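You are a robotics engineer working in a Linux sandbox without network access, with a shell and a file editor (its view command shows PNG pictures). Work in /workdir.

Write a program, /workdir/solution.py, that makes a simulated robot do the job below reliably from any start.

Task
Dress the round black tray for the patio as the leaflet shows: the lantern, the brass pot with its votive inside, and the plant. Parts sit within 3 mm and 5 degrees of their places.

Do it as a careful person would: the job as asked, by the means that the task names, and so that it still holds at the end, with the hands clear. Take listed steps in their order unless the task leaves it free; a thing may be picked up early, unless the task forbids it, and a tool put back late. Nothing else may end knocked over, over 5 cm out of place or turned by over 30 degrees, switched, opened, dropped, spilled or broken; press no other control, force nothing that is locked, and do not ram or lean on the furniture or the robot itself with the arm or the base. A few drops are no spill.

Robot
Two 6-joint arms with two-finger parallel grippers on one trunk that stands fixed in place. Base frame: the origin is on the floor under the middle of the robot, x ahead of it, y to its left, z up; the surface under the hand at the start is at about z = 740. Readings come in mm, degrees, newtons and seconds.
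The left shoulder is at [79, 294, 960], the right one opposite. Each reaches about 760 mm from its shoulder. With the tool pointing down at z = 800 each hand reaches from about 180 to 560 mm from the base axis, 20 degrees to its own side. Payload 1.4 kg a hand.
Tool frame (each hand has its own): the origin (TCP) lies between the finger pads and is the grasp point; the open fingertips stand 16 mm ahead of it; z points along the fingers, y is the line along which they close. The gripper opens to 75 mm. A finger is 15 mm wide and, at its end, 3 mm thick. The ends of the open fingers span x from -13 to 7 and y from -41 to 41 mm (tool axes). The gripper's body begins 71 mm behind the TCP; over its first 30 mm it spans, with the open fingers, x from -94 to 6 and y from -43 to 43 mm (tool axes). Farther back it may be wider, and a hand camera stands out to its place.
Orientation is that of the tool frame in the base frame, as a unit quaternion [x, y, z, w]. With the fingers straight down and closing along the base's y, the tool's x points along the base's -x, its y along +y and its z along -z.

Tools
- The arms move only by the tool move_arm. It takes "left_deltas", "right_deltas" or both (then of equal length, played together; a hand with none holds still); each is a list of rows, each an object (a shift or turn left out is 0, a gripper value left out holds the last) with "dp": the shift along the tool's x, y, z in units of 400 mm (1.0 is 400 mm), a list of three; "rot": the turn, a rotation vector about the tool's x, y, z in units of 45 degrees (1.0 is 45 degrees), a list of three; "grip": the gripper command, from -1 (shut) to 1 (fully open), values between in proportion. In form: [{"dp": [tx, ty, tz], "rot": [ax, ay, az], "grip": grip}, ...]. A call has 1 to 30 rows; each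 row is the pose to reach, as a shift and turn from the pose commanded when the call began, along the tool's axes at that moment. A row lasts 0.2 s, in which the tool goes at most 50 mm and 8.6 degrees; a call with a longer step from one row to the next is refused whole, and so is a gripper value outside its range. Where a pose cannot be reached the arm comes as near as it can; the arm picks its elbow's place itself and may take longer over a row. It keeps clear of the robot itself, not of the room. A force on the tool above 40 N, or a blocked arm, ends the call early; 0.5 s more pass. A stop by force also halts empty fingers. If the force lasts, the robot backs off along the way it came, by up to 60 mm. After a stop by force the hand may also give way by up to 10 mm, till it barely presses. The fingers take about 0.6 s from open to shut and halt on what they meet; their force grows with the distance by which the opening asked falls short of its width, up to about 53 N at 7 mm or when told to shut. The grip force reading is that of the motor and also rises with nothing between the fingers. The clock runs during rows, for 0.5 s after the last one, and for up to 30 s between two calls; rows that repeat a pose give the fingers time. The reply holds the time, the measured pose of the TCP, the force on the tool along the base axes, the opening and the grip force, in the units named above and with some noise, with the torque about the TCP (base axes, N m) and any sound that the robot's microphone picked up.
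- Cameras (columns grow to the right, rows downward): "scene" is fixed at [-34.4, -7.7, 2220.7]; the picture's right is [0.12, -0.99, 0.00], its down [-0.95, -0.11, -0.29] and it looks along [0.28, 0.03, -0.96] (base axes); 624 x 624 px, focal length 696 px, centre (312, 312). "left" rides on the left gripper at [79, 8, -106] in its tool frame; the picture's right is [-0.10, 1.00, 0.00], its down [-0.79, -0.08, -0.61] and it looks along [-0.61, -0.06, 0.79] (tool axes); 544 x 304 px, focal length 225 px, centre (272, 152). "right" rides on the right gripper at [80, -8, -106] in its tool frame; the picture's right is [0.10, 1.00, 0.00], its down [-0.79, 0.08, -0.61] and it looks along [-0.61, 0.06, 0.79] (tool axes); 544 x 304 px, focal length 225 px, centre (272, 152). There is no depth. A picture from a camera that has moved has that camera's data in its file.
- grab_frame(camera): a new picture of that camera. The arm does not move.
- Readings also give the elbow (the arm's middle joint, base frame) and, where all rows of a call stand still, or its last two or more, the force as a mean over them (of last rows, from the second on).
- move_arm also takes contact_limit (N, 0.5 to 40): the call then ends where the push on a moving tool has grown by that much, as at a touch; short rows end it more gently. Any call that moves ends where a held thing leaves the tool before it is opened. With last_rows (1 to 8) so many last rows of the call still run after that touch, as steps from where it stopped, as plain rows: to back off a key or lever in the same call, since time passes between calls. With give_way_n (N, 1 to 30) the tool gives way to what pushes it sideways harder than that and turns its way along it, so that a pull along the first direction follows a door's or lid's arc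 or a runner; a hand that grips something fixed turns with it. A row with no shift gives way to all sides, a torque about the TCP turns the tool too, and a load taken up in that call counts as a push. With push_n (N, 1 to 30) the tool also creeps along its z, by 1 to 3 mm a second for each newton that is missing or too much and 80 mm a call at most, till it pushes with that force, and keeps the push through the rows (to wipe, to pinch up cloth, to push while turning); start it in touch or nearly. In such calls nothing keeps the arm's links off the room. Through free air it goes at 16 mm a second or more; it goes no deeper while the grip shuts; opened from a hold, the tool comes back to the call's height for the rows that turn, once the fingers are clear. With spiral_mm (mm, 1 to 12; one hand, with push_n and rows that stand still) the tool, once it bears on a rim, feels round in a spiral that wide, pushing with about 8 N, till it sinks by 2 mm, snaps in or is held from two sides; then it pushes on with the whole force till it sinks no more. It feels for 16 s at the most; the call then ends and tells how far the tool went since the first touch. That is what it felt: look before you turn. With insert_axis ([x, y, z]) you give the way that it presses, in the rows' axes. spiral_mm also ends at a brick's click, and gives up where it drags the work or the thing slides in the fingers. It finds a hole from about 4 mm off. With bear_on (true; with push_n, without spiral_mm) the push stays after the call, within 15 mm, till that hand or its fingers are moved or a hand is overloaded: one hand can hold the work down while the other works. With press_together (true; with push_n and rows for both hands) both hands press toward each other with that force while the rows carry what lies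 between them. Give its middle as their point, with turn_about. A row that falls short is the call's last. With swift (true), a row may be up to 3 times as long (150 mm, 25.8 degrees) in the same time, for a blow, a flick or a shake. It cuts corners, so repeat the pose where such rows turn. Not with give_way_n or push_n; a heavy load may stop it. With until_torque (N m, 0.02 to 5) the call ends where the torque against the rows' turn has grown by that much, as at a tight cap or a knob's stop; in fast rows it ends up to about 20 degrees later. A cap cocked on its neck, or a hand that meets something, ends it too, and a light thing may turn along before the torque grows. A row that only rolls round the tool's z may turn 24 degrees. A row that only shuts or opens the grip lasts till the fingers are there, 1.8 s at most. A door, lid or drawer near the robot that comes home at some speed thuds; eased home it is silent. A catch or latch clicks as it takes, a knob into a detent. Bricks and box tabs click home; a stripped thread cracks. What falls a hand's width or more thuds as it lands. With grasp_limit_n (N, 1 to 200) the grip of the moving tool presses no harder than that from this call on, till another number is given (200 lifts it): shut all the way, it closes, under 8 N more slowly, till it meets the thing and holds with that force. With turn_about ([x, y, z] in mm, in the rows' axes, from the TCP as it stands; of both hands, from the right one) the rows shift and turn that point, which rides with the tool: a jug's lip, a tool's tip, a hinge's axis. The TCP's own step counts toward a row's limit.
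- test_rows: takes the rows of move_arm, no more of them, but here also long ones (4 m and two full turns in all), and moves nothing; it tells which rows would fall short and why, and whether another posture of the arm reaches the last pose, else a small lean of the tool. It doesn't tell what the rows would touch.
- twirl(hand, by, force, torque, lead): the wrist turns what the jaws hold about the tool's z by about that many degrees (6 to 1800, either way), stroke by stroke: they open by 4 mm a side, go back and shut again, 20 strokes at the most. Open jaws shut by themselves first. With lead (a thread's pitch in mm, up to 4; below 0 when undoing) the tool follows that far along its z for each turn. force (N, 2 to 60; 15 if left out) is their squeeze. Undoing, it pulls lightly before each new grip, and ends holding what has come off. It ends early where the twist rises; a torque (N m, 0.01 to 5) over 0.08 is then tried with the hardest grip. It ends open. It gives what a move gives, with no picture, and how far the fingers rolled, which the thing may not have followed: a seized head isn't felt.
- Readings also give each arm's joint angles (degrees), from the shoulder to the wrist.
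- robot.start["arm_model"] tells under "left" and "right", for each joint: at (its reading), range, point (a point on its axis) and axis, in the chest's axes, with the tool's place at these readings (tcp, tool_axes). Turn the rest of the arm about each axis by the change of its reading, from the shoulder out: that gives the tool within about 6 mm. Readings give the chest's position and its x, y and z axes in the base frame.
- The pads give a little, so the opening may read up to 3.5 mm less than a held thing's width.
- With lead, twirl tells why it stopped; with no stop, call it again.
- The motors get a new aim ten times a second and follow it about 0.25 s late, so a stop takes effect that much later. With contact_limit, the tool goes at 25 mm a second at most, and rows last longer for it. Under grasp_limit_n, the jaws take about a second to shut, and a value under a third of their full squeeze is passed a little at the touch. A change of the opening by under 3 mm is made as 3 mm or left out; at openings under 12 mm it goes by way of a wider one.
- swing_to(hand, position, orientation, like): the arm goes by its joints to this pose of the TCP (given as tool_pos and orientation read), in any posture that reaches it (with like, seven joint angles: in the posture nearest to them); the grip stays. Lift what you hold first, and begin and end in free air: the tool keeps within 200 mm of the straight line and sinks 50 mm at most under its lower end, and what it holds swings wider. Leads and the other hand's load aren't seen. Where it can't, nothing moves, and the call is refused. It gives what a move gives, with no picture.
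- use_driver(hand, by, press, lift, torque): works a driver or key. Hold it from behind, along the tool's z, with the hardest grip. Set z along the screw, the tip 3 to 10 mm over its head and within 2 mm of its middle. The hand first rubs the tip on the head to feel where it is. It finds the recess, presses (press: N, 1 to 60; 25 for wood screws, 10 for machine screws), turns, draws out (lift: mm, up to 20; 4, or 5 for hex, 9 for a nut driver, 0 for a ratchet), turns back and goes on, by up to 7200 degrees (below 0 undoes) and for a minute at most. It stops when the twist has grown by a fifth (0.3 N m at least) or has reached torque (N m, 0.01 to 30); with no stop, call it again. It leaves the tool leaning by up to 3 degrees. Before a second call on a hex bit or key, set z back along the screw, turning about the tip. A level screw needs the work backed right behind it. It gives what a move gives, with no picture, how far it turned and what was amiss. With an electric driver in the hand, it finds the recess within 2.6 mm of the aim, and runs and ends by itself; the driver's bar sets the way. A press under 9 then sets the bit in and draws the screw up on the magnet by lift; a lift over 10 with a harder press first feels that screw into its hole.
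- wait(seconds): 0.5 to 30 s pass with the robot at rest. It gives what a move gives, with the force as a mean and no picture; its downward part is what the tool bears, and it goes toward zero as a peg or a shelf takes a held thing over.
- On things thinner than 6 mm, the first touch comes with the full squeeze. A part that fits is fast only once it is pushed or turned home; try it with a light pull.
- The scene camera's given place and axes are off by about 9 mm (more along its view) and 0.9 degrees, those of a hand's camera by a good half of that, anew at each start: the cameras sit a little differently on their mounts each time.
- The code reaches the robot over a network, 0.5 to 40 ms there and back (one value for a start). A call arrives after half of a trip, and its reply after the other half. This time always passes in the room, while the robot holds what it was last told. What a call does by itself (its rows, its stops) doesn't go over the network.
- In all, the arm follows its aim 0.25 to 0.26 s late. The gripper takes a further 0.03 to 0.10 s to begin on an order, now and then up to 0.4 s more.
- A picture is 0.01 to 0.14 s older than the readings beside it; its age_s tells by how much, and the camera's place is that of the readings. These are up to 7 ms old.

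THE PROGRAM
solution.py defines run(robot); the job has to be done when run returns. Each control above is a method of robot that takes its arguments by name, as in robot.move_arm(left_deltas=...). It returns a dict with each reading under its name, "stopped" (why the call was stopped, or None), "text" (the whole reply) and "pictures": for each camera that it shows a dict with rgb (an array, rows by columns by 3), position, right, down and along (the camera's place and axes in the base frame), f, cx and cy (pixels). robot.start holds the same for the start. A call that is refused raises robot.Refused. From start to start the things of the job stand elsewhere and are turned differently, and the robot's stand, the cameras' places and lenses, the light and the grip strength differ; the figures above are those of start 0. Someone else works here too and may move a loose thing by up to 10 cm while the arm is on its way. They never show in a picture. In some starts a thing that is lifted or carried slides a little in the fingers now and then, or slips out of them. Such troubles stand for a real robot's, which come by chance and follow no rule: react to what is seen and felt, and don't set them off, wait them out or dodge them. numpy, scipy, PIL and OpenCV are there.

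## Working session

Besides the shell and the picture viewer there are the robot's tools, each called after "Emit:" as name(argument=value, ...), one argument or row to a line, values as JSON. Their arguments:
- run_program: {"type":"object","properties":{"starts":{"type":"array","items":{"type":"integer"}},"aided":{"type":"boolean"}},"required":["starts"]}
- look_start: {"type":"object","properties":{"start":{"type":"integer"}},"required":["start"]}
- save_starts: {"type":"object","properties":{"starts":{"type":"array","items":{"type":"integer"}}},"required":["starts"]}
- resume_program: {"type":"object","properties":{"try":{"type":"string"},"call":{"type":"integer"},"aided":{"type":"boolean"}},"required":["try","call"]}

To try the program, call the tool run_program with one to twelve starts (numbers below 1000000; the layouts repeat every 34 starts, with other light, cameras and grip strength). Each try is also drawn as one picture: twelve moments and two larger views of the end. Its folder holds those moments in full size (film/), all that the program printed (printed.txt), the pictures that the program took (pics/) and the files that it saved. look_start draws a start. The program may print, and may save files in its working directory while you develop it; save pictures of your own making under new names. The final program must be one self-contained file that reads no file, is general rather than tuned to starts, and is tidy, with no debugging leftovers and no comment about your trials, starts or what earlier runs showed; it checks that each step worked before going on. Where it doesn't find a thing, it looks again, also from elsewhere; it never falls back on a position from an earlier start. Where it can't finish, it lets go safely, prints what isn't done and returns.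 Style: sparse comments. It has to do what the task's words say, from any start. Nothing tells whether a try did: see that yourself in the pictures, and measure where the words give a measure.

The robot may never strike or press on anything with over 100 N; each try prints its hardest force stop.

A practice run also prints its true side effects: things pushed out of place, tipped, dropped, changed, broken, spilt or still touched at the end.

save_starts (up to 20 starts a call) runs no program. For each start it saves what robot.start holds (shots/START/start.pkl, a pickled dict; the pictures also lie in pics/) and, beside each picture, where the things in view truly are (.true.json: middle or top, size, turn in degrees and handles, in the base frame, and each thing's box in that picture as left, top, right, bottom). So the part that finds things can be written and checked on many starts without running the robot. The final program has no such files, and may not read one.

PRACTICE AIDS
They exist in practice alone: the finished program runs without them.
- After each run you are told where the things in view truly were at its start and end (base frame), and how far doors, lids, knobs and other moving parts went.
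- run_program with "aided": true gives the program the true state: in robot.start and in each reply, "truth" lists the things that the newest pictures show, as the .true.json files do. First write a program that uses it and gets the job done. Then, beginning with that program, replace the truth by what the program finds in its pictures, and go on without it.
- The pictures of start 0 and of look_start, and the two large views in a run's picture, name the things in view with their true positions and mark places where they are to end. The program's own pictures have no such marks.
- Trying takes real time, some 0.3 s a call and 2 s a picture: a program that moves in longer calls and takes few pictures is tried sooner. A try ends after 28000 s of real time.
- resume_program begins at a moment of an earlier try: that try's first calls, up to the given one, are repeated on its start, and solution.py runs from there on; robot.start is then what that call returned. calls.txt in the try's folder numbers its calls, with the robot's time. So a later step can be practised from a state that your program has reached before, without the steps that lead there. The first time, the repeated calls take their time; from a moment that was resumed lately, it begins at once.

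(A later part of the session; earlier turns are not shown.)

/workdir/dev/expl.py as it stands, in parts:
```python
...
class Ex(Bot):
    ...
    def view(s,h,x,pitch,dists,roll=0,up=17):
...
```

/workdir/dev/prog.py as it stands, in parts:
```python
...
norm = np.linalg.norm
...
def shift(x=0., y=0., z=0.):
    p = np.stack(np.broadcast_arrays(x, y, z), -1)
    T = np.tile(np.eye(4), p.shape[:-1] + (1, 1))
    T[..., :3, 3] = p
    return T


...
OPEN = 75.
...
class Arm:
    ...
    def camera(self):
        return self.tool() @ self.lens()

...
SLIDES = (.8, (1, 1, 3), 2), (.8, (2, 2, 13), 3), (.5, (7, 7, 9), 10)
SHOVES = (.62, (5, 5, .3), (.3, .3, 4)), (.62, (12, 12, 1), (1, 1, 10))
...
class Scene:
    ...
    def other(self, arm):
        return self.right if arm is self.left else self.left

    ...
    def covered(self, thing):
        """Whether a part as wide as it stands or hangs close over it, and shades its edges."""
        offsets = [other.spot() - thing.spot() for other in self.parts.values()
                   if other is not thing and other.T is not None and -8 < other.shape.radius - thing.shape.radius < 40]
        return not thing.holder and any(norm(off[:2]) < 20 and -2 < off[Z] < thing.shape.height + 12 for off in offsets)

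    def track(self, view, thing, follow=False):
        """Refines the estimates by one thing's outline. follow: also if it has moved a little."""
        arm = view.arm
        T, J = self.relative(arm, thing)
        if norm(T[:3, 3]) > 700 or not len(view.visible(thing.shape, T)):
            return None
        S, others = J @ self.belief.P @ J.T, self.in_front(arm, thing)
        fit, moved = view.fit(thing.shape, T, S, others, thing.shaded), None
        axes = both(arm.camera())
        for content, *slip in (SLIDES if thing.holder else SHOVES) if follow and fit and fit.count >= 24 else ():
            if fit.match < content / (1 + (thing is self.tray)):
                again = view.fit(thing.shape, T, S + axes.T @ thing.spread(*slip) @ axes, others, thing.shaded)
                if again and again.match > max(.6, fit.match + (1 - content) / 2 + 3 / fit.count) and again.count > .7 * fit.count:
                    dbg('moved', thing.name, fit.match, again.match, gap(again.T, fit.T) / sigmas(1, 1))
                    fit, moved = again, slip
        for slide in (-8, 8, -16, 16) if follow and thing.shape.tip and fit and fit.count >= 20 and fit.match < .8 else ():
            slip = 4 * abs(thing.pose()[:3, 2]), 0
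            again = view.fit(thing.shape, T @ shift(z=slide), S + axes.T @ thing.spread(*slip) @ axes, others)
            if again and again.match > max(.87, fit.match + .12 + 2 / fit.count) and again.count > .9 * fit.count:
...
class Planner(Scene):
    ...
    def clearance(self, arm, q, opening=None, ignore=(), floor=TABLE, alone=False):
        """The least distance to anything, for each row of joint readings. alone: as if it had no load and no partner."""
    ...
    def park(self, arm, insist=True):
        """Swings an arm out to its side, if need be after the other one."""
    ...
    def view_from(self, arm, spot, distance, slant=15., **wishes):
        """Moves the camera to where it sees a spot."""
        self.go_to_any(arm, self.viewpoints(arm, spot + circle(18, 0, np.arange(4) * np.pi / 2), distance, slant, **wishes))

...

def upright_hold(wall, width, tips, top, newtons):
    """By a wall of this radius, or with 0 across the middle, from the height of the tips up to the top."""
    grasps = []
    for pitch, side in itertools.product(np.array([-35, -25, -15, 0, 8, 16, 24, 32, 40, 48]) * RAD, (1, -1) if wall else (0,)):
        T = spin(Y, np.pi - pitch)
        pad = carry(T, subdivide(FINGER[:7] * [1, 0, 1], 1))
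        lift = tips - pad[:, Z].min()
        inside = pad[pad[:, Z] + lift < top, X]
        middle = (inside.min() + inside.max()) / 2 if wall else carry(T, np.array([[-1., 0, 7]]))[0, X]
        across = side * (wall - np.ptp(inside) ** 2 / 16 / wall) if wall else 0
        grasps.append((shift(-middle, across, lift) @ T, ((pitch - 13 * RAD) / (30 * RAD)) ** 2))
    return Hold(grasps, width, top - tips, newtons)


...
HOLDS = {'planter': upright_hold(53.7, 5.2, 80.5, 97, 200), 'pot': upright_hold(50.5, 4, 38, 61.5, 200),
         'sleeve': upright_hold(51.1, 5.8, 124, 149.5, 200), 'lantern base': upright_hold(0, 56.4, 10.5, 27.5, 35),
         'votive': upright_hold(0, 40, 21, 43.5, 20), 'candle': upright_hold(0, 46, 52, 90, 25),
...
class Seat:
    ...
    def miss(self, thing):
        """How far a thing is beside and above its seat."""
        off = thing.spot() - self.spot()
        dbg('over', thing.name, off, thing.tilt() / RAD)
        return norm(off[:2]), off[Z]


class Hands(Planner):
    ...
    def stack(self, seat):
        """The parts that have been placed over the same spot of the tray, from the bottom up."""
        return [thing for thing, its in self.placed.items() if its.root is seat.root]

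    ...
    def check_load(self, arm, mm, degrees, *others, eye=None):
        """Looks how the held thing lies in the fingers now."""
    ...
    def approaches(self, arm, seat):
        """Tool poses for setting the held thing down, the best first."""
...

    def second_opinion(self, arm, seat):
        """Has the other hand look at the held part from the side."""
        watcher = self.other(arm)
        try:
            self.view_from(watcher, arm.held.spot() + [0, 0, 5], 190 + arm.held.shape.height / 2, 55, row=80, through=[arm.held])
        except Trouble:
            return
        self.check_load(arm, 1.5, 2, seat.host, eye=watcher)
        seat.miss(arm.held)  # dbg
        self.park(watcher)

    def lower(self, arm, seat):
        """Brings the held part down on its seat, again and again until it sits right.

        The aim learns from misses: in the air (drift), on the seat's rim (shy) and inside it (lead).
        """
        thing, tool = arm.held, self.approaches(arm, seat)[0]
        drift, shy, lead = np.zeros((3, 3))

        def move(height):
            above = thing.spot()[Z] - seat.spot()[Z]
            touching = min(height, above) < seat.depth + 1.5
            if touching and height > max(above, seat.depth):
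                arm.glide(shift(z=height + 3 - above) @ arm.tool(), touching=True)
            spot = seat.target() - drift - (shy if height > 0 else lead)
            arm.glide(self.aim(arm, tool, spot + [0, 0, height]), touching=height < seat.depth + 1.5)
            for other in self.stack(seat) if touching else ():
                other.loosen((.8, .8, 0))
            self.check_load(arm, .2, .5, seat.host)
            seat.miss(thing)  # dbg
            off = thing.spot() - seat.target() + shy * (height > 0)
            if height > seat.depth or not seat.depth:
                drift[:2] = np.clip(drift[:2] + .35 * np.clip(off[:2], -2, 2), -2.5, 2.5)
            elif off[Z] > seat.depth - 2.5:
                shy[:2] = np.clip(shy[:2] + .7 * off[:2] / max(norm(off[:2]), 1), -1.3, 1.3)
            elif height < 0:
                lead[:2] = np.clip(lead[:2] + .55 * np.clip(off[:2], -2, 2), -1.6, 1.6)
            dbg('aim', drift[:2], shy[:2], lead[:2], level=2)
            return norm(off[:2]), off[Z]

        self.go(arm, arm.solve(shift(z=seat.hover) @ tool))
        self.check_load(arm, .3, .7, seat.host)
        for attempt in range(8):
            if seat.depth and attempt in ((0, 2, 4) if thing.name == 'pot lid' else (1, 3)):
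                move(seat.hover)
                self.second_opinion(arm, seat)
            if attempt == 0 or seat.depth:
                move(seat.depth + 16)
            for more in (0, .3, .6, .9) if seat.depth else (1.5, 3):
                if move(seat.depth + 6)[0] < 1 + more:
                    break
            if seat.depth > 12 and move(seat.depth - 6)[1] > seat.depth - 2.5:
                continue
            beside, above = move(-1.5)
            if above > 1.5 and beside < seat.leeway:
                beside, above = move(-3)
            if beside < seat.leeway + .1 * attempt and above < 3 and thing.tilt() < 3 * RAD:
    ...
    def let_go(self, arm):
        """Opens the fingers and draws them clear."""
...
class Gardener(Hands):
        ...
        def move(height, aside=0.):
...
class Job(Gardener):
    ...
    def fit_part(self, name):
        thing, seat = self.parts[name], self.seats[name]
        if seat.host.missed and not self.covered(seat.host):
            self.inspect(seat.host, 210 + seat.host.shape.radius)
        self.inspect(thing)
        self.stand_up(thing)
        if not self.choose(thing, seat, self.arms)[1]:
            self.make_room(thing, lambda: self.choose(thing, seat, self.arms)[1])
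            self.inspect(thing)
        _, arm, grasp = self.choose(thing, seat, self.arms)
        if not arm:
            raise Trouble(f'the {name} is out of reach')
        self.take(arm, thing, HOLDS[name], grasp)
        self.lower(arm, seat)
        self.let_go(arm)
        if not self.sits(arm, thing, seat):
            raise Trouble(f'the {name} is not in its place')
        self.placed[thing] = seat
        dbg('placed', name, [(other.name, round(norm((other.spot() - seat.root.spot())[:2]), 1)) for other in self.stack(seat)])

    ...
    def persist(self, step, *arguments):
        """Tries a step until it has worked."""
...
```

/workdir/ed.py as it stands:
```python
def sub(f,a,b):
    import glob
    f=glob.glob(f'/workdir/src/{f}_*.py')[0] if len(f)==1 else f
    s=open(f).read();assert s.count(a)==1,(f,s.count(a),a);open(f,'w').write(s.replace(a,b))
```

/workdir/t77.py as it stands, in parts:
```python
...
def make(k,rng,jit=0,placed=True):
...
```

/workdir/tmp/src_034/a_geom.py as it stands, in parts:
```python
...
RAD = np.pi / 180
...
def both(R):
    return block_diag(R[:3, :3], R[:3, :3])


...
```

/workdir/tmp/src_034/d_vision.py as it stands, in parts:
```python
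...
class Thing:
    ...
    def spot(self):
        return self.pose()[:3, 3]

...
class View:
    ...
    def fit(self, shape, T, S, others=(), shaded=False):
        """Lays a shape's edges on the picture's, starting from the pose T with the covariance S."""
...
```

```bash
cd /workdir && cat > /tmp/e.py <<'EOF'
from ed import sub
sub('g', '''def upright_hold(wall, width, tips, top, newtons):
    """By a wall of this radius, or with 0 across the middle, from the height of the tips up to the top."""
''', '''def upright_hold(wall, width, tips, top, newtons, blind=0.):
    """By a wall of this radius, or with 0 across the middle, from the height of the tips up to the top.

    blind: the cost of the flattest grasps, if they leave little of the thing in the camera's view.
    """
''')
sub('g', '''((pitch - 13 * RAD) / (30 * RAD)) ** 2))''', '''((pitch - 13 * RAD) / (30 * RAD)) ** 2 + blind * (pitch > 36 * RAD)))''')
sub('g', '''upright_hold(51.1, 5.8, 124, 149.5, 200)''', '''upright_hold(51.1, 5.8, 124, 149.5, 200, 6)''')
sub('g', '''    def second_opinion(self, arm, seat):
        """Has the other hand look at the held part from the side."""
        watcher = self.other(arm)
        try:
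            self.view_from(watcher, arm.held.spot() + [0, 0, 5], 190 + arm.held.shape.height / 2, 55, row=80, through=[arm.held])
        except Trouble:
            return
        self.check_load(arm, 1.5, 2, seat.host, eye=watcher)
        seat.miss(arm.held)  # dbg
        self.park(watcher)
''', '''    def second_opinion(self, arm, seat, bearings=(None,)):
        """Has the other hand look at the held part from the side. False if it finds no place to look from."""
        thing, watcher, seen = arm.held, self.other(arm), False
        for bearing in bearings:
            try:
                self.view_from(watcher, thing.spot() + [0, 0, 5], 190 + thing.shape.height / 2, 55,
                               bearing=bearing, row=80, through=[thing, *self.stack(seat)])
            except Trouble:
                continue
            self.check_load(arm, 1.5 * (not seen), 2 * (not seen), seat.host, eye=watcher)
            seat.miss(thing)  # dbg
            seen = True
        return seen
''')
sub('g', '''        The aim learns from misses: in the air (drift), on the seat's rim (shy) and inside it (lead).
        """
        thing, tool = arm.held, self.approaches(arm, seat)[0]
        drift, shy, lead = np.zeros((3, 3))
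''', '''        The aim learns from misses: in the air (drift), on the seat's rim (shy) and inside it (lead).
        The other hand watches the foot of the tall sleeve all the way.
        """
        thing, tool, watcher, watched = arm.held, self.approaches(arm, seat)[0], self.other(arm), False
        drift, shy, lead = np.zeros((3, 3))
''')
sub('g', '''            self.check_load(arm, .2, .5, seat.host)
            seat.miss(thing)  # dbg
            off =''', '''            self.check_load(arm, .2, .5, seat.host)
            if watched:
                self.check_load(arm, 0, 0, seat.host, eye=watcher)
            seat.miss(thing)  # dbg
            off =''')
sub('g', '''            if seat.depth and attempt in ((0, 2, 4) if thing.name == 'pot lid' else (1, 3)):
                move(seat.hover)
                self.second_opinion(arm, seat)
            if attempt == 0 or seat.depth:
                move(seat.depth + 16)
''', '''            if seat.depth and attempt in {'pot lid': (0, 2, 4), 'sleeve': ()}.get(thing.name, (1, 3)):
                move(seat.hover)
                self.second_opinion(arm, seat)
                self.park(watcher)
            if attempt == 0 or seat.depth:
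                move(seat.depth + 16)
            if thing.name == 'sleeve' and attempt % 2 == 0:
                watched = self.second_opinion(arm, seat, watcher.side * np.roll([165, 85], attempt // 2) * RAD)
''')
sub('i', '''        self.lower(arm, seat)
        self.let_go(arm)
''', '''        try:
            self.lower(arm, seat)
        finally:
            self.park(self.other(arm))
        self.let_go(arm)
''')
sub('e', '''        axes = both(arm.camera())
        for content, *slip in (SLIDES if thing.holder else SHOVES) if follow and fit and fit.count >= 24 else ():
''', '''        if fit and thing.holder is arm and thing.name == 'sleeve' and fit.count < 130:
            return None  # a glimpse of the lattice fits in too many ways
        axes, enough = both(arm.camera()), 60 if self.covered(thing) else 24
        for content, *slip in (SLIDES if thing.holder else SHOVES) if follow and fit and fit.count >= enough else ():
''')
EOF
python /tmp/e.py && grep -n "holder" src/d_vision.py src/a_geom.py src/b_shapes.py | head; python build.py dev && cp -r src tmp/src_035; cat t77.py | head -70; grep -h "moved lantern base\|moved pot \|moved sleeve" runs/03[134]*/log.txt | cut -c1-150 | head -50
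```

```text
src/d_vision.py:14:        self.T = self.holder = None
src/d_vision.py:22:        self.T, self.holder, self.missed, self.shaded = T, None, 0, False
src/d_vision.py:26:        return self.holder.tool() @ self.T if self.holder else self.T
src/d_vision.py:38:        J = self.holder.jacobian(self.spot()) if self.holder else np.zeros((6, len(self.belief.P)))
src/d_vision.py:39:        J[:, self.index] = both(self.holder.tool()) if self.holder else np.eye(6)
src/d_vision.py:45:        if self.holder:
src/d_vision.py:46:            tool = self.holder.tool()
src/d_vision.py:52:        axes = both(self.holder.tool()) if self.holder else np.eye(6)
src/d_vision.py:63:        elif self.holder:
src/d_vision.py:64:            self.holder.held = None
# whole job with the kinematic stand-in, from the true layouts
import sys,time,pickle
from t55 import *
import prog
L=pickle.load(open('tmp/layouts.pkl','rb'))
NAMES={'round tray':'tray','lantern base':'lantern base','battery candle':'candle','lattice sleeve':'sleeve','lantern lid':'lantern lid','brass pot':'pot','scented votive':'votive','pot lid':'pot lid','round planter':'planter','sprig block':'block'}
def make(k,rng,jit=0,placed=True):
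    class R: start=pickle.load(open('shots/0/start.pkl','rb'))
    job=Job(R);v=L[k];g=np.array([9+rng.normal()*5,rng.normal()*3,0])
    for a in job.arms:
        a.q=PARKED*[a.side,1,1,1,1,1];a.error[ZERO]=rng.normal(size=6)*np.array([.8,.8,.8,2.5,1.5,1.5])*RAD
    for n,m in NAMES.items():
        if n in v: job.parts[m].T=shift(*(g+[*v[n]['centre'][:2],TABLE]))@spin(Z,v[n]['yaw']*RAD*(m!='tray'))
    f=v.get('tray leaflet') or dict(centre=np.array(v['round tray']['centre'])+[320,20,0],yaw=-90)
    job.leaflet.T=shift(*(g+[*f['centre'][:2],TABLE]))@spin(Z,(f['yaw']+90)*RAD)@shift(-96)
    for s,t in zip(job.sprigs,v['sprigs']):
        h=(t['yaw']-90)*RAD+rng.normal()*jit*RAD;ax=circle(np.sin(t['tilt']*RAD),np.cos(t['tilt']*RAD),np.array(h));s.T=along(ax,g+t['centre']-69*ax+[*rng.normal(size=2)*jit,0])
    if placed:
        for n,s in job.seats.items(): job.parts[n].T=shift(*s.spot());job.placed[job.parts[n]]=s
    return fake(job)
if __name__=='__main__':
  rng=np.random.default_rng(int(sys.argv[1]))
  for k in map(int,sys.argv[2:]):
    job=make(k,rng);o=[];t0=time.time()
    def dbg(*a,level=1,trace=0):
        if a[0] in('TROUBLE','TROUBLE in recovery'): o.append(f'<{a[1]}>')
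        if a[0]=='rearrange': o.append(f'r{a[1]:.1f}'+'A'*a[3])
        if a[0]=='placed sprig': o.append('OK')
    prog.dbg=dbg
    try:
        job.fit_sprigs();job.review()
        for a in job.arms: job.park(a)
    except Trouble as t: o.append('FAILED')
    print(k,round(time.time()-t0),job.calls,' '.join(o)[:300],flush=True)
[268] moved pot lid 0.54 0.82 [-0.17  1.05 -0.14 -2.25 -0.32  0.06]
[298] moved pot lid 0.79 0.97 [-0.14  1.11  0.14  2.08 -1.15  1.09]
[338] moved pot lid 0.58 0.83 [-0.04  0.31 -0.64 -1.04 -0.48  0.01]
[377] moved pot lid 0.63 0.8 [-0.02  1.19 -0.08  3.31  1.89 -0.34]
[231] moved pot lid 0.52 0.9 [ 0.01 -0.16 -0.92 -1.51 -1.2   0.88]
[249] moved pot lid 0.65 0.85 [-0.01  1.07  0.36  2.73  1.14 -0.69]
[311] moved pot lid 0.5 0.83 [-0.    0.11 -1.39 -2.56  0.68 -0.22]
[329] moved pot lid 0.56 0.92 [ 0.21  1.69  0.04  3.19  1.51 -0.14]
[339] moved pot lid 0.62 0.84 [-0.39  1.22 -0.46 -1.43 -1.73 -0.42]
[345] moved pot lid 0.76 0.92 [ 0.34  1.57  0.17  3.08 -3.66  1.65]
[364] moved pot lid 0.55 0.89 [ 0.15  0.97 -0.08 -1.33 -0.86  0.4 ]
[370] moved pot lid 0.8 0.92 [ 0.24  1.49  1.02  2.82 -2.36  0.97]
[292] moved pot lid 0.69 0.85 [-0.01  1.04  0.39  2.76  0.99 -0.64]
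[278] moved pot lid 0.62 0.75 [-0.02  0.99  0.18  3.68  1.   -0.31]
[407] moved sleeve 0.44 0.64 [-0.14  0.44  0.31  0.17 -0.14 -0.26]
[540] moved sleeve 0.55 0.73 [ 0.46  0.19  1.65 -0.71  1.93  0.01]
[693] moved lantern base 0.38 0.82 [-1.43  1.54  3.99  0.25  0.15  0.02]
[292] moved pot lid 0.74 0.87 [-0.13  1.07  0.01  2.6   1.52 -1.16]
[284] moved pot lid 0.67 0.93 [ 0.04  0.71 -0.38  2.13  0.32 -0.2 ]
[320] moved pot lid 0.56 0.8 [-0.18 -1.53 -1.42 -2.02 -1.29  0.1 ]
[391] moved pot lid 0.57 0.94 [ 0.09  1.56 -0.44  3.4   0.75 -0.77]
[560] moved pot lid 0.54 0.85 [-0.03  0.16 -0.8  -1.29  2.56 -1.42]
[233] moved sleeve 0.18 0.85 [-0.56 -6.75  3.42 -0.25 -1.61  0.74]
[342] moved pot lid 0.76 0.95 [-0.01  0.04  0.21  0.59  0.02  0.13]
[290] moved pot lid 0.57 0.87 [-1.35 -0.65 -2.77  1.34  3.64  1.41]
[271] moved pot lid 0.61 0.87 [ 0.06 -0.02 -0.36 -2.28  0.14 -0.01]
[283] moved pot lid 0.76 0.93 [-0.14  0.98 -0.    3.22  5.06 -3.58]
[327] moved sleeve 0.53 0.69 [ 0.02 -0.88 -1.67  0.68  0.21  0.03]
[271] moved pot lid 0.47 0.78 [ 0.06  0.56 -1.36 -2.28 -0.8   0.26]
[279] moved pot lid 0.73 0.9 [-0.12  0.87  0.5   2.65  2.08 -1.42]
[380] moved pot lid 0.59 0.8 [ 0.07  1.12  0.4  -2.   -0.06 -0.04]
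[238] moved lantern base 0.32 0.69 [ 7.47 -3.93  0.9  -0.04  0.03 -0.01]
[255] moved sleeve 0.38 0.61 [ 0.64  0.42  1.03 -0.48  0.29  0.21]
[393] moved lantern base 0.11 0.69 [-1.84  3.99  7.57  0.29  0.28 -0.53]
[512] moved pot lid 0.74 0.9 [-0.09  1.1  -0.03  2.87  1.51 -0.89]
[311] moved pot 0.27 0.67 [-0.26  1.    0.88  0.33 -1.91  0.95]
```

```bash
cd /workdir && cat > t125.py <<'EOF'
# offline: rigid parts with the stand-in; does the watcher find its places for the sleeve
import sys
from t77 import *
rng=np.random.default_rng(int(sys.argv[1]))
for k in map(int,sys.argv[2:]):
    job=make(k,rng,placed=False);o=[];t0=time.time()
    if any(p.T is None for p in job.parts.values()): print(k,'incomplete');continue
    def dbg(*a,level=1,trace=0):
        if a[0] in('TROUBLE','TROUBLE in recovery'): o.append(f'<{a[1]}>')
        if a[0]=='choose' and a[1]=='sleeve' and a[2]: o.append(f'{a[2]} p{a[5]:.0f} c{a[3]:.1f}')
    prog.dbg=dbg
    cl=job.check_load
    def check(arm,mm,deg,*oth,eye=None):
        if eye and arm.held.name=='sleeve':
            d=eye.camera()[:3,3]-arm.held.spot();s=f'[b{np.arctan2(d[1],d[0])/RAD:.0f} s{np.arccos(d[2]/norm(d))/RAD:.0f} d{norm(d):.0f} room{job.clearance(eye,eye.q,OPEN):.0f}]'
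            o.append(s)
        return cl(arm,mm,deg,*oth,eye=eye)
    job.check_load=check
    try:
        for n in 'planter','pot','lantern base','votive','candle':
            s=job.seats[n];job.parts[n].T=shift(*s.spot());job.placed[job.parts[n]]=s
        job.persist(job.fit_part,'sleeve')
    except Trouble as t: o.append('FAILED')
    print(k,round(time.time()-t0),job.calls,' '.join(o)[:400],flush=True)
EOF
OMP_NUM_THREADS=1 timeout 550 python t125.py 1 $(seq 0 33)
```

```text
0 2 34 left p16 c0.1 left p16 c0.1 [b-153 s53 d321 room28] [b-93 s53 d268 room24] [b-93 s52 d276 room24] [b-93 s49 d284 room24]
1 1 35 left p24 c0.3 left p24 c0.3 [b-159 s53 d321 room26] [b-99 s53 d321 room29] [b-99 s52 d329 room26] [b-99 s50 d337 room22]
2 1 33 left p24 c0.1 left p24 c0.1 [b-158 s53 d268 room18] [b-98 s53 d268 room24] [b-99 s52 d275 room22] [b-98 s49 d284 room19]
3 1 34 left p24 c0.2 left p24 c0.2 [b-155 s53 d321 room29] [b-95 s53 d268 room26] [b-95 s51 d275 room26] [b-95 s49 d285 room27]
4 1 36 left p40 c7.0 left p40 c7.0 [b-168 s53 d321 room21] [b-88 s44 d321 room34] [b-88 s43 d331 room34] [b-88 s43 d329 room34] [b-89 s41 d343 room34]
5 1 35 left p32 c0.4 left p32 c0.4 [b-156 s53 d321 room26] [b-96 s53 d268 room26] [b-96 s52 d274 room26] [b-96 s49 d284 room27]
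6 1 49 left p24 c0.1 left p24 c0.1 [b-156 s53 d321 room27] [b-96 s53 d321 room42] [b-96 s52 d328 room42] [b-96 s52 d326 room42] [b-96 s50 d338 room40] [b-96 s53 d320 room42] [b-96 s52 d329 room42] [b-96 s52 d326 room42] [b-96 s50 d338 room40]
7 1 36 left p16 c0.1 left p16 c0.1 [b-150 s53 d321 room27] [b-90 s53 d321 room29] [b-90 s52 d328 room26] [b-90 s50 d337 room22]
8 1 34 left p16 c0.1 left p16 c0.1 [b-170 s53 d321 room32] [b-90 s53 d268 room26] [b-90 s52 d274 room27] [b-90 s49 d284 room26]
9 1 35 left p48 c7.4 left p48 c7.4 [b-159 s53 d321 room29] [b-99 s53 d268 room26] [b-99 s52 d275 room27] [b-99 s49 d284 room27]
10 1 34 left p32 c0.5 left p32 c0.5 [b-165 s62 d267 room19] [b-105 s53 d268 room26] [b-105 s51 d276 room27] [b-105 s49 d285 room26]
11 2 57 left p24 c0.1 left p24 c0.1 [b-163 s53 d321 room29] [b-83 s62 d267 room30] [b-83 s60 d274 room31] [b-83 s60 d272 room30] [b-84 s57 d282 room27] [b-83 s62 d268 room30] [b-84 s60 d274 room31] [b-83 s60 d272 room30] [b-84 s60 d274 room31] [b-83 s60 d272 room29] [b-83 s57 d282 room27]
12 1 34 left p24 c0.1 left p24 c0.1 [b-152 s53 d321 room26] [b-92 s53 d321 room52] [b-92 s52 d328 room52] [b-92 s50 d338 room52]
13 2 35 left p24 c0.1 left p24 c0.1 [b-152 s53 d321 room25] [b-92 s53 d321 room30] [b-92 s52 d328 room27] [b-92 s50 d337 room22]
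14 1 34 left p32 c0.4 left p32 c0.4 [b-161 s62 d267 room19] [b-101 s53 d268 room26] [b-101 s52 d275 room27] [b-101 s49 d284 room26]
15 1 34 left p24 c0.1 left p24 c0.1 [b-155 s53 d321 room39] [b-95 s53 d268 room26] [b-95 s52 d275 room26] [b-95 s49 d284 room24]
16 1 36 left p40 c6.8 left p40 c6.8 [b-160 s62 d320 room25] [b-100 s53 d321 room28] [b-100 s52 d328 room26] [b-100 s50 d337 room22]
17 incomplete
18 1 36 left p24 c0.2 left p24 c0.2 [b-159 s53 d321 room26] [b-99 s53 d321 room29] [b-99 s52 d329 room26] [b-99 s50 d337 room22]
19 2 36 left p16 c0.1 left p16 c0.1 [b-169 s53 d321 room23] [b-89 s53 d321 room28] [b-89 s52 d328 room26] [b-89 s50 d337 room22]
20 1 34 left p24 c0.1 left p24 c0.1 [b-159 s62 d267 room19] [b-99 s53 d268 room24] [b-99 s51 d276 room22] [b-99 s49 d285 room20]
21 1 35 left p24 c0.3 left p24 c0.3 [b-160 s53 d321 room47] [b-100 s53 d268 room26] [b-100 s51 d275 room27] [b-100 s49 d285 room26]
22 incomplete
23 2 35 left p32 c0.4 left p32 c0.4 [b-160 s53 d321 room19] [b-100 s53 d321 room26] [b-100 s52 d329 room26] [b-100 s50 d337 room22]
24 2 35 left p24 c0.4 left p24 c0.4 [b-154 s53 d321 room28] [b-94 s53 d321 room30] [b-95 s52 d328 room28] [b-94 s50 d337 room22]
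25 2 56 left p24 c0.1 left p24 c0.1 [b-159 s53 d321 room31] [b-99 s53 d321 room19] [b-99 s52 d329 room21] [b-99 s52 d326 room21] [b-99 s50 d339 room14] [b-99 s53 d321 room19] [b-99 s52 d329 room21] [b-99 s52 d326 room21] [b-99 s52 d329 room22] [b-99 s52 d326 room21] [b-99 s50 d338 room14]
26 2 35 left p24 c0.3 left p24 c0.3 [b-162 s53 d321 room29] [b-102 s53 d321 room30] [b-102 s52 d329 room28] [b-102 s50 d337 room21]
27 2 62 left p24 c0.1 left p24 c0.1 [b-161 s53 d321 room34] [b-101 s53 d321 room27] [b-101 s52 d329 room25] [b-101 s52 d327 room25] [b-101 s52 d329 room26] [b-101 s52 d327 room24] [b-101 s50 d339 room18] [b-101 s53 d321 room27] [b-101 s52 d330 room25] [b-101 s52 d327 room25] [b-101 s52 d329 room26] [b-101 s52 d327 room24] [b-101 s50 d338 room17]
28 1 34 left p24 c0.1 left p24 c0.1 [b-155 s53 d321 room39] [b-95 s53 d268 room26] [b-95 s52 d275 room26] [b-95 s49 d284 room24]
29 1 33 left p16 c0.1 left p16 c0.1 [b-155 s53 d268 room24] [b-95 s53 d321 room51] [b-95 s52 d329 room54] [b-95 s50 d337 room59]
30 2 35 left p24 c0.1 left p24 c0.1 [b-152 s53 d321 room27] [b-92 s53 d268 room24] [b-93 s52 d275 room24] [b-92 s49 d284 room24]
31 incomplete
32 1 56 left p32 c0.4 left p32 c0.4 [b-164 s53 d321 room21] [b-104 s53 d321 room19] [b-104 s52 d329 room17] [b-104 s52 d327 room16] [b-104 s50 d339 room9] [b-104 s53 d321 room19] [b-104 s52 d329 room17] [b-104 s52 d327 room16] [b-104 s52 d329 room17] [b-104 s52 d327 room16] [b-104 s50 d339 room9]
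33 1 35 left p24 c0.2 left p24 c0.2 [b-157 s53 d321 room23] [b-97 s53 d321 room27] [b-97 s52 d329 room26] [b-97 s50 d337 room24]
```

Emit:
run_program(
  starts=[363,354,351,344,349,371,367,356,372,350],
  aided=true,
)

```text
start 363: the program ran to its end; ended at 1814 s after 1029 calls; force stops 0; side effects: none; picture: runs/035_start363/film.png
truly, at the start (base frame, mm): round tray middle [463.0, 62.0, 750.0], turned -90.0 degrees; lantern base middle [364.0, 303.0, 754.0], turned -86.0 degrees; battery candle middle [544.0, 335.0, 785.0], turned -178.0 degrees; lattice sleeve middle [526.0, 452.0, 815.0], turned 117.0 degrees; lantern lid middle [373.0, 442.0, 761.0], turned -84.0 degrees; brass pot middle [341.0, -204.0, 771.0], turned -105.0 degrees; scented votive middle [474.0, 274.0, 762.0], turned 45.0 degrees; pot lid middle [325.0, -348.0, 762.0], turned -95.0 degrees; round planter middle [496.0, -187.0, 789.0], turned -93.0 degrees; boxwood sprig middle [466.0, -466.0, 762.0], turned 83.0 degrees; boxwood sprig middle [782.0, -289.0, 763.0], turned 43.0 degrees; boxwood sprig middle [354.0, -462.0, 762.0], turned -47.0 degrees; boxwood sprig middle [591.0, -344.0, 762.0], turned 169.0 degrees; face panel middle [380.0, -620.0, 756.0], turned -90.0 degrees; panel rest middle [380.0, -620.0, 746.0], turned -90.0 degrees; sprig block middle [506.0, -347.0, 760.0], turned -107.0 degrees
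truly, at the end (base frame, mm): round tray middle [463.0, 62.0, 750.0], turned -90.0 degrees; lantern base middle [533.0, 111.0, 759.0], turned -102.0 degrees; battery candle middle [534.0, 111.0, 797.0], turned 116.0 degrees; lattice sleeve middle [534.0, 111.0, 827.0], turned 105.0 degrees; lantern lid middle [534.0, 110.0, 916.0], turned -124.0 degrees; brass pot middle [386.0, 98.0, 776.0], turned -73.0 degrees; pot lid middle [386.0, 98.0, 822.0], turned -56.0 degrees; round planter middle [470.0, -23.0, 794.0], turned -90.0 degrees; boxwood sprig middle [497.0, -46.0, 858.0], turned -146.0 degrees; boxwood sprig middle [448.0, -46.0, 858.0], turned -54.0 degrees; boxwood sprig middle [496.0, 4.0, 858.0], turned 106.0 degrees; boxwood sprig middle [448.0, 3.0, 858.0], turned 87.0 degrees; face panel middle [380.0, -620.0, 756.0], turned -90.0 degrees; panel rest middle [380.0, -620.0, 746.0], turned -90.0 degrees; time plate middle [420.0, 695.0, 758.0], turned -90.0 degrees
The tray is dressed.

start 354: the program ran to its end; ended at 1241 s after 683 calls; force stops 0; side effects: none; picture: runs/035_start354/film.png
truly, at the start (base frame, mm): round tray middle [414.0, 1.0, 750.0], turned -2.0 degrees; lantern base middle [285.0, 253.0, 754.0], turned -88.0 degrees; battery candle middle [407.0, 310.0, 785.0], turned 27.0 degrees; lattice sleeve middle [619.0, 394.0, 815.0], turned -24.0 degrees; lantern lid middle [255.0, 411.0, 761.0], turned -89.0 degrees; brass pot middle [310.0, -253.0, 771.0], turned -82.0 degrees; scented votive middle [453.0, 223.0, 762.0], turned 149.0 degrees; pot lid middle [293.0, -404.0, 762.0], turned -95.0 degrees; round planter middle [463.0, -254.0, 789.0], turned -96.0 degrees; boxwood sprig middle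 [356.0, -513.0, 762.0], turned 91.0 degrees; boxwood sprig middle [703.0, -391.0, 763.0], turned 59.0 degrees; boxwood sprig middle [749.0, -158.0, 763.0], turned 152.0 degrees; boxwood sprig middle [733.0, -255.0, 762.0], turned -29.0 degrees; face panel middle [330.0, -670.0, 756.0], turned -90.0 degrees; panel rest middle [330.0, -670.0, 746.0], turned -90.0 degrees; sprig block middle [431.0, -399.0, 760.0], turned -96.0 degrees
truly, at the end (base frame, mm): round tray middle [414.0, 1.0, 750.0], turned -2.0 degrees; lantern base middle [483.0, 50.0, 759.0], turned -97.0 degrees; battery candle middle [482.0, 50.0, 797.0], turned -8.0 degrees; lattice sleeve middle [484.0, 50.0, 827.0], turned -72.0 degrees; lantern lid middle [483.0, 50.0, 916.0], turned -179.0 degrees; brass pot middle [337.0, 37.0, 776.0], turned -34.0 degrees; pot lid middle [338.0, 36.0, 822.0], turned -15.0 degrees; round planter middle [423.0, -83.0, 794.0], turned -90.0 degrees; boxwood sprig middle [449.0, -57.0, 858.0], turned 145.0 degrees; boxwood sprig middle [447.0, -107.0, 858.0], turned -36.0 degrees; boxwood sprig middle [399.0, -107.0, 858.0], turned -93.0 degrees; boxwood sprig middle [400.0, -57.0, 858.0], turned 67.0 degrees; face panel middle [330.0, -670.0, 756.0], turned -90.0 degrees; panel rest middle [330.0, -670.0, 746.0], turned -90.0 degrees; time plate middle [370.0, 645.0, 758.0], turned -90.0 degrees; sprig block middle [431.0, -399.0, 760.0], turned -96.0 degrees
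The tray is dressed.

start 351: the program ran to its end; ended at 1312 s after 705 calls; force stops 0; side effects: none; picture: runs/035_start351/film.png
truly, at the start (base frame, mm): round tray middle [359.0, -62.0, 750.0], turned -88.0 degrees; lantern base middle [237.0, 196.0, 754.0], turned -93.0 degrees; battery candle middle [434.0, 166.0, 785.0], turned -3.0 degrees; lattice sleeve middle [512.0, 330.0, 815.0], turned 87.0 degrees; lantern lid middle [341.0, 339.0, 761.0], turned -13.0 degrees; brass pot middle [270.0, -310.0, 771.0], turned -177.0 degrees; scented votive middle [514.0, 151.0, 762.0], turned -72.0 degrees; pot lid middle [242.0, -459.0, 762.0], turned -5.0 degrees; round planter middle [405.0, -310.0, 789.0], turned -90.0 degrees; boxwood sprig middle [503.0, -260.0, 762.0], turned 17.0 degrees; boxwood sprig middle [738.0, -259.0, 762.0], turned -55.0 degrees; boxwood sprig middle [575.0, -555.0, 762.0], turned -171.0 degrees; boxwood sprig middle [466.0, -558.0, 762.0], turned 64.0 degrees; sprig block middle [410.0, -460.0, 760.0], turned -90.0 degrees; tray leaflet middle [673.0, -41.0, 873.0], turned -87.0 degrees
truly, at the end (base frame, mm): round tray middle [359.0, -62.0, 750.0], turned -88.0 degrees; lantern base middle [429.0, -14.0, 759.0], turned -63.0 degrees; lattice sleeve middle [429.0, -13.0, 827.0], turned 44.0 degrees; lantern lid middle [428.0, -13.0, 916.0], turned -63.0 degrees; brass pot middle [282.0, -26.0, 776.0], turned -88.0 degrees; pot lid middle [282.0, -26.0, 822.0], turned 105.0 degrees; round planter middle [366.0, -146.0, 794.0], turned -90.0 degrees; boxwood sprig middle [392.0, -124.0, 858.0], turned 90.0 degrees; boxwood sprig middle [342.0, -170.0, 858.0], turned 155.0 degrees; boxwood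 sprig middle [390.0, -170.0, 858.0], turned 173.0 degrees; boxwood sprig middle [342.0, -121.0, 858.0], turned 89.0 degrees; time plate middle [320.0, 595.0, 758.0], turned -90.0 degrees; face panel middle [280.0, -720.0, 756.0], turned -90.0 degrees; day plate middle [385.0, 570.0, 758.0], turned -90.0 degrees; panel rest middle [280.0, -720.0, 746.0], turned -90.0 degrees; sprig block middle [410.0, -460.0, 760.0], turned -90.0 degrees
The tray is dressed.

start 344: the program ran to its end; ended at 1424 s after 771 calls; force stops 0; side effects: none; picture: runs/035_start344/film.png
truly, at the start (base frame, mm): round tray middle [474.0, -41.0, 750.0], turned -95.0 degrees; lantern base middle [351.0, 216.0, 754.0], turned 90.0 degrees; battery candle middle [460.0, 206.0, 785.0], turned 110.0 degrees; lattice sleeve middle [662.0, 261.0, 815.0], turned -117.0 degrees; lantern lid middle [365.0, 397.0, 761.0], turned -104.0 degrees; brass pot middle [301.0, -309.0, 771.0], turned -88.0 degrees; scented votive middle [491.0, 280.0, 762.0], turned 133.0 degrees; pot lid middle [332.0, -474.0, 762.0], turned 18.0 degrees; round planter middle [490.0, -305.0, 789.0], turned -87.0 degrees; boxwood sprig middle [515.0, -485.0, 803.0], turned -47.0 degrees; boxwood sprig middle [632.0, -304.0, 762.0], turned -153.0 degrees; boxwood sprig middle [690.0, -458.0, 763.0], turned 174.0 degrees; boxwood sprig middle [628.0, -519.0, 763.0], turned -17.0 degrees; face panel middle [380.0, -720.0, 756.0], turned -90.0 degrees; sprig block middle [507.0, -465.0, 760.0], turned -86.0 degrees; panel rest middle [380.0, -720.0, 746.0], turned -90.0 degrees
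truly, at the end (base frame, mm): round tray middle [474.0, -41.0, 750.0], turned -95.0 degrees; lantern base middle [544.0, 7.0, 759.0], turned 120.0 degrees; lattice sleeve middle [543.0, 7.0, 827.0], turned -145.0 degrees; lantern lid middle [543.0, 7.0, 916.0], turned -153.0 degrees; brass pot middle [397.0, -4.0, 776.0], turned -40.0 degrees; pot lid middle [398.0, -5.0, 822.0], turned 89.0 degrees; round planter middle [481.0, -126.0, 794.0], turned -90.0 degrees; boxwood sprig middle [503.0, -151.0, 858.0], turned 66.0 degrees; boxwood sprig middle [506.0, -101.0, 858.0], turned 126.0 degrees; boxwood sprig middle [454.0, -151.0, 858.0], turned -156.0 degrees; boxwood sprig middle [458.0, -102.0, 858.0], turned -33.0 degrees; time plate middle [420.0, 595.0, 758.0], turned -90.0 degrees; face panel middle [380.0, -720.0, 756.0], turned -90.0 degrees; panel rest middle [380.0, -720.0, 746.0], turned -90.0 degrees; day plate middle [485.0, 570.0, 758.0], turned -90.0 degrees
The tray is dressed.

start 349: the program ran to its end; ended at 1161 s after 645 calls; force stops 0; side effects: none; picture: runs/035_start349/film.png
truly, at the start (base frame, mm): round tray middle [418.0, 32.0, 750.0], turned -90.0 degrees; lantern base middle [364.0, 282.0, 754.0], turned -86.0 degrees; battery candle middle [469.0, 245.0, 785.0], turned 8.0 degrees; lattice sleeve middle [668.0, 427.0, 815.0], turned -120.0 degrees; lantern lid middle [399.0, 444.0, 761.0], turned -83.0 degrees; brass pot middle [370.0, -222.0, 771.0], turned -90.0 degrees; scented votive middle [551.0, 300.0, 762.0], turned 11.0 degrees; pot lid middle [306.0, -354.0, 762.0], turned -93.0 degrees; round planter middle [501.0, -223.0, 789.0], turned -94.0 degrees; boxwood sprig middle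 [512.0, -451.0, 762.0], turned 78.0 degrees; boxwood sprig middle [352.0, -455.0, 762.0], turned 113.0 degrees; boxwood sprig middle [734.0, -309.0, 762.0], turned 13.0 degrees; boxwood sprig middle [648.0, -251.0, 762.0], turned -107.0 degrees; face panel middle [380.0, -620.0, 756.0], turned -90.0 degrees; panel rest middle [380.0, -620.0, 746.0], turned -90.0 degrees; sprig block middle [510.0, -360.0, 760.0], turned -90.0 degrees
truly, at the end (base frame, mm): round tray middle [418.0, 32.0, 750.0], turned -90.0 degrees; lantern base middle [488.0, 79.0, 759.0], turned -106.0 degrees; battery candle middle [488.0, 80.0, 797.0], turned -9.0 degrees; lattice sleeve middle [488.0, 79.0, 827.0], turned -160.0 degrees; lantern lid middle [488.0, 79.0, 916.0], turned -133.0 degrees; pot lid middle [341.0, 68.0, 822.0], turned -33.0 degrees; round planter middle [425.0, -53.0, 794.0], turned -90.0 degrees; boxwood sprig middle [400.0, -29.0, 858.0], turned 95.0 degrees; boxwood sprig middle [450.0, -29.0, 858.0], turned 134.0 degrees; boxwood sprig middle [398.0, -80.0, 858.0], turned 18.0 degrees; boxwood sprig middle [449.0, -78.0, 858.0], turned -143.0 degrees; face panel middle [380.0, -620.0, 756.0], turned -90.0 degrees; panel rest middle [380.0, -620.0, 746.0], turned -90.0 degrees; time plate middle [420.0, 695.0, 758.0], turned -90.0 degrees
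The tray is dressed.

start 371: the program ran to its end; ended at 1311 s after 720 calls; force stops 0; side effects: none; picture: runs/035_start371/film.png
truly, at the start (base frame, mm): round tray middle [395.0, 145.0, 750.0], turned -90.0 degrees; lantern base middle [292.0, 409.0, 754.0], turned -97.0 degrees; battery candle middle [462.0, 368.0, 785.0], turned -27.0 degrees; lattice sleeve middle [519.0, 515.0, 815.0], turned -180.0 degrees; lantern lid middle [314.0, 568.0, 761.0], turned 97.0 degrees; brass pot middle [303.0, -122.0, 771.0], turned -87.0 degrees; scented votive middle [548.0, 399.0, 762.0], turned 31.0 degrees; pot lid middle [304.0, -293.0, 762.0], turned 92.0 degrees; round planter middle [453.0, -120.0, 789.0], turned -83.0 degrees; boxwood sprig middle [598.0, -325.0, 763.0], turned -4.0 degrees; boxwood sprig middle [636.0, -223.0, 763.0], turned -135.0 degrees; boxwood sprig middle [686.0, -138.0, 762.0], turned -162.0 degrees; boxwood sprig middle [552.0, -445.0, 763.0], turned 10.0 degrees; face panel middle [330.0, -520.0, 756.0], turned -90.0 degrees; panel rest middle [330.0, -520.0, 746.0], turned -90.0 degrees; letterbox hatch middle [470.0, -520.0, 753.0], turned -90.0 degrees
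truly, at the end (base frame, mm): round tray middle [395.0, 145.0, 750.0], turned -90.0 degrees; lantern base middle [464.0, 195.0, 759.0], turned -137.0 degrees; lattice sleeve middle [464.0, 194.0, 827.0], turned 134.0 degrees; lantern lid middle [464.0, 195.0, 916.0], turned 38.0 degrees; brass pot middle [318.0, 180.0, 776.0], turned -44.0 degrees; pot lid middle [317.0, 179.0, 822.0], turned 123.0 degrees; round planter middle [403.0, 60.0, 794.0], turned -89.0 degrees; boxwood sprig middle [428.0, 85.0, 858.0], turned 127.0 degrees; boxwood sprig middle [429.0, 34.0, 858.0], turned -127.0 degrees; boxwood sprig middle [380.0, 82.0, 858.0], turned 126.0 degrees; boxwood sprig middle [379.0, 35.0, 858.0], turned -52.0 degrees; face panel middle [330.0, -520.0, 756.0], turned -90.0 degrees; panel rest middle [330.0, -520.0, 746.0], turned -90.0 degrees; letterbox hatch middle [470.0, -520.0, 753.0], turned -90.0 degrees; time plate middle [370.0, 795.0, 758.0], turned -90.0 degrees
The tray is dressed.

start 367: the program ran to its end; ended at 1279 s after 680 calls; force stops 0; side effects: none; picture: runs/035_start367/film.png
truly, at the start (base frame, mm): round tray middle [338.0, -65.0, 750.0], turned -89.0 degrees; lantern base middle [260.0, 207.0, 754.0], turned -86.0 degrees; battery candle middle [397.0, 214.0, 785.0], turned 44.0 degrees; lattice sleeve middle [486.0, 364.0, 815.0], turned -156.0 degrees; lantern lid middle [281.0, 355.0, 761.0], turned -94.0 degrees; brass pot middle [224.0, -340.0, 771.0], turned 75.0 degrees; scented votive middle [444.0, 143.0, 762.0], turned -85.0 degrees; pot lid middle [224.0, -482.0, 762.0], turned -174.0 degrees; round planter middle [405.0, -310.0, 789.0], turned -90.0 degrees; boxwood sprig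 middle [413.0, -504.0, 802.0], turned 138.0 degrees; boxwood sprig middle [439.0, -416.0, 815.0], turned -77.0 degrees; boxwood sprig middle [551.0, -335.0, 762.0], turned -31.0 degrees; boxwood sprig middle [586.0, -531.0, 762.0], turned -40.0 degrees; sprig block middle [407.0, -466.0, 760.0], turned -77.0 degrees; tray leaflet middle [632.0, 36.0, 873.0], turned -90.0 degrees
truly, at the end (base frame, mm): round tray middle [338.0, -65.0, 750.0], turned -89.0 degrees; lantern base middle [409.0, -17.0, 759.0], turned -75.0 degrees; lattice sleeve middle [408.0, -16.0, 827.0], turned 145.0 degrees; lantern lid middle [407.0, -17.0, 916.0], turned 176.0 degrees; brass pot middle [261.0, -29.0, 776.0], turned 92.0 degrees; pot lid middle [261.0, -30.0, 822.0], turned -54.0 degrees; round planter middle [345.0, -151.0, 794.0], turned -90.0 degrees; boxwood sprig middle [323.0, -125.0, 858.0], turned 161.0 degrees; boxwood sprig middle [322.0, -175.0, 858.0], turned -7.0 degrees; boxwood sprig middle [370.0, -175.0, 858.0], turned 177.0 degrees; boxwood sprig middle [369.0, -128.0, 858.0], turned 60.0 degrees; time plate middle [320.0, 595.0, 758.0], turned -90.0 degrees; face panel middle [280.0, -720.0, 756.0], turned -90.0 degrees; panel rest middle [280.0, -720.0, 746.0], turned -90.0 degrees; sprig block middle [407.0, -466.0, 760.0], turned -77.0 degrees
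The tray is dressed.

start 356: the program ran to its end; ended at 1228 s after 652 calls; force stops 0; side effects: none; picture: runs/035_start356/film.png
truly, at the start (base frame, mm): round tray middle [445.0, 45.0, 750.0], turned -90.0 degrees; lantern base middle [358.0, 300.0, 754.0], turned -80.0 degrees; battery candle middle [493.0, 255.0, 785.0], turned -51.0 degrees; lattice sleeve middle [643.0, 415.0, 815.0], turned -31.0 degrees; lantern lid middle [336.0, 447.0, 761.0], turned -7.0 degrees; brass pot middle [331.0, -191.0, 771.0], turned -92.0 degrees; scented votive middle [490.0, 343.0, 762.0], turned -117.0 degrees; pot lid middle [340.0, -366.0, 762.0], turned -3.0 degrees; round planter middle [499.0, -215.0, 789.0], turned -96.0 degrees; boxwood sprig middle [525.0, -385.0, 803.0], turned -29.0 degrees; boxwood sprig middle [653.0, -201.0, 762.0], turned -143.0 degrees; boxwood sprig middle [629.0, -466.0, 762.0], turned -89.0 degrees; boxwood sprig middle [649.0, -318.0, 762.0], turned 53.0 degrees; face panel middle [380.0, -620.0, 756.0], turned -90.0 degrees; panel rest middle [380.0, -620.0, 746.0], turned -90.0 degrees; sprig block middle [510.0, -360.0, 760.0], turned -90.0 degrees
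truly, at the end (base frame, mm): round tray middle [445.0, 45.0, 750.0], turned -90.0 degrees; lantern base middle [515.0, 94.0, 759.0], turned -151.0 degrees; lattice sleeve middle [515.0, 95.0, 827.0], turned -81.0 degrees; lantern lid middle [514.0, 95.0, 916.0], turned -57.0 degrees; brass pot middle [368.0, 80.0, 776.0], turned -64.0 degrees; pot lid middle [368.0, 80.0, 822.0], turned 57.0 degrees; round planter middle [453.0, -40.0, 794.0], turned -90.0 degrees; boxwood sprig middle [477.0, -64.0, 858.0], turned -56.0 degrees; boxwood sprig middle [477.0, -14.0, 858.0], turned 142.0 degrees; boxwood sprig middle [430.0, -63.0, 858.0], turned 127.0 degrees; boxwood sprig middle [429.0, -15.0, 858.0], turned 77.0 degrees; face panel middle [380.0, -620.0, 756.0], turned -90.0 degrees; panel rest middle [380.0, -620.0, 746.0], turned -90.0 degrees; time plate middle [420.0, 695.0, 758.0], turned -90.0 degrees
The tray is dressed.

start 372: the program ran to its end; ended at 1167 s after 670 calls; force stops 0; side effects: none; picture: runs/035_start372/film.png
truly, at the start (base frame, mm): round tray middle [437.0, -22.0, 750.0], turned 92.0 degrees; lantern base middle [316.0, 235.0, 754.0], turned -81.0 degrees; battery candle middle [448.0, 211.0, 785.0], turned 4.0 degrees; lattice sleeve middle [618.0, 359.0, 815.0], turned -17.0 degrees; lantern lid middle [324.0, 409.0, 761.0], turned -78.0 degrees; brass pot middle [293.0, -275.0, 771.0], turned -94.0 degrees; scented votive middle [572.0, 194.0, 762.0], turned 100.0 degrees; pot lid middle [286.0, -408.0, 762.0], turned -92.0 degrees; round planter middle [452.0, -271.0, 789.0], turned -88.0 degrees; boxwood sprig middle [559.0, -469.0, 763.0], turned -143.0 degrees; boxwood sprig middle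 [700.0, -347.0, 762.0], turned -56.0 degrees; boxwood sprig middle [421.0, -489.0, 802.0], turned 156.0 degrees; boxwood sprig middle [280.0, -508.0, 762.0], turned 139.0 degrees; face panel middle [330.0, -670.0, 756.0], turned -90.0 degrees; panel rest middle [330.0, -670.0, 746.0], turned -90.0 degrees; sprig block middle [439.0, -443.0, 760.0], turned -91.0 degrees
truly, at the end (base frame, mm): round tray middle [437.0, -22.0, 750.0], turned 92.0 degrees; lantern base middle [507.0, 26.0, 759.0], turned -101.0 degrees; lattice sleeve middle [506.0, 27.0, 827.0], turned -54.0 degrees; lantern lid middle [506.0, 27.0, 916.0], turned -137.0 degrees; brass pot middle [360.0, 13.0, 776.0], turned -78.0 degrees; pot lid middle [359.0, 12.0, 822.0], turned -2.0 degrees; round planter middle [446.0, -108.0, 794.0], turned -90.0 degrees; boxwood sprig middle [421.0, -84.0, 858.0], turned 91.0 degrees; boxwood sprig middle [421.0, -134.0, 858.0], turned -53.0 degrees; boxwood sprig middle [469.0, -86.0, 858.0], turned 72.0 degrees; boxwood sprig middle [471.0, -132.0, 858.0], turned -168.0 degrees; face panel middle [330.0, -670.0, 756.0], turned -90.0 degrees; time plate middle [370.0, 645.0, 758.0], turned -90.0 degrees; panel rest middle [330.0, -670.0, 746.0], turned -90.0 degrees; sprig block middle [439.0, -443.0, 760.0], turned -91.0 degrees; day plate middle [435.0, 620.0, 758.0], turned -90.0 degrees
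The tray is dressed.

start 350: the program ran to its end; ended at 2462 s after 1464 calls; force stops 0; side effects: none; picture: runs/035_start350/film.png
truly, at the start (base frame, mm): round tray middle [464.0, -11.0, 750.0], turned -89.0 degrees; lantern base middle [399.0, 237.0, 754.0], turned 2.0 degrees; battery candle middle [571.0, 282.0, 785.0], turned 38.0 degrees; lattice sleeve middle [503.0, 423.0, 815.0], turned 55.0 degrees; lantern lid middle [336.0, 417.0, 761.0], turned -6.0 degrees; brass pot middle [307.0, -270.0, 771.0], turned -93.0 degrees; scented votive middle [579.0, 199.0, 762.0], turned -105.0 degrees; pot lid middle [363.0, -401.0, 762.0], turned -88.0 degrees; round planter middle [478.0, -264.0, 789.0], turned -91.0 degrees; boxwood sprig middle [765.0, -230.0, 762.0], turned 105.0 degrees; boxwood sprig middle [649.0, -483.0, 762.0], turned 104.0 degrees; boxwood sprig middle [637.0, -265.0, 762.0], turned -155.0 degrees; boxwood sprig middle [375.0, -508.0, 762.0], turned -63.0 degrees; face panel middle [380.0, -670.0, 756.0], turned -90.0 degrees; panel rest middle [380.0, -670.0, 746.0], turned -90.0 degrees; sprig block middle [510.0, -410.0, 760.0], turned -90.0 degrees
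truly, at the end (base frame, mm): round tray middle [464.0, -11.0, 750.0], turned -89.0 degrees; lantern base middle [536.0, 36.0, 759.0], turned -51.0 degrees; lattice sleeve middle [535.0, 36.0, 827.0], turned 1.0 degrees; lantern lid middle [535.0, 37.0, 916.0], turned -56.0 degrees; brass pot middle [389.0, 25.0, 776.0], turned -60.0 degrees; pot lid middle [387.0, 25.0, 822.0], turned -39.0 degrees; round planter middle [472.0, -96.0, 794.0], turned -90.0 degrees; boxwood sprig middle [449.0, -120.0, 858.0], turned 143.0 degrees; boxwood sprig middle [446.0, -69.0, 858.0], turned 104.0 degrees; boxwood sprig middle [495.0, -71.0, 858.0], turned 137.0 degrees; boxwood sprig middle [497.0, -121.0, 858.0], turned 144.0 degrees; face panel middle [380.0, -670.0, 756.0], turned -90.0 degrees; panel rest middle [380.0, -670.0, 746.0], turned -90.0 degrees; time plate middle [420.0, 645.0, 758.0], turned -90.0 degrees
The tray is dressed.
```

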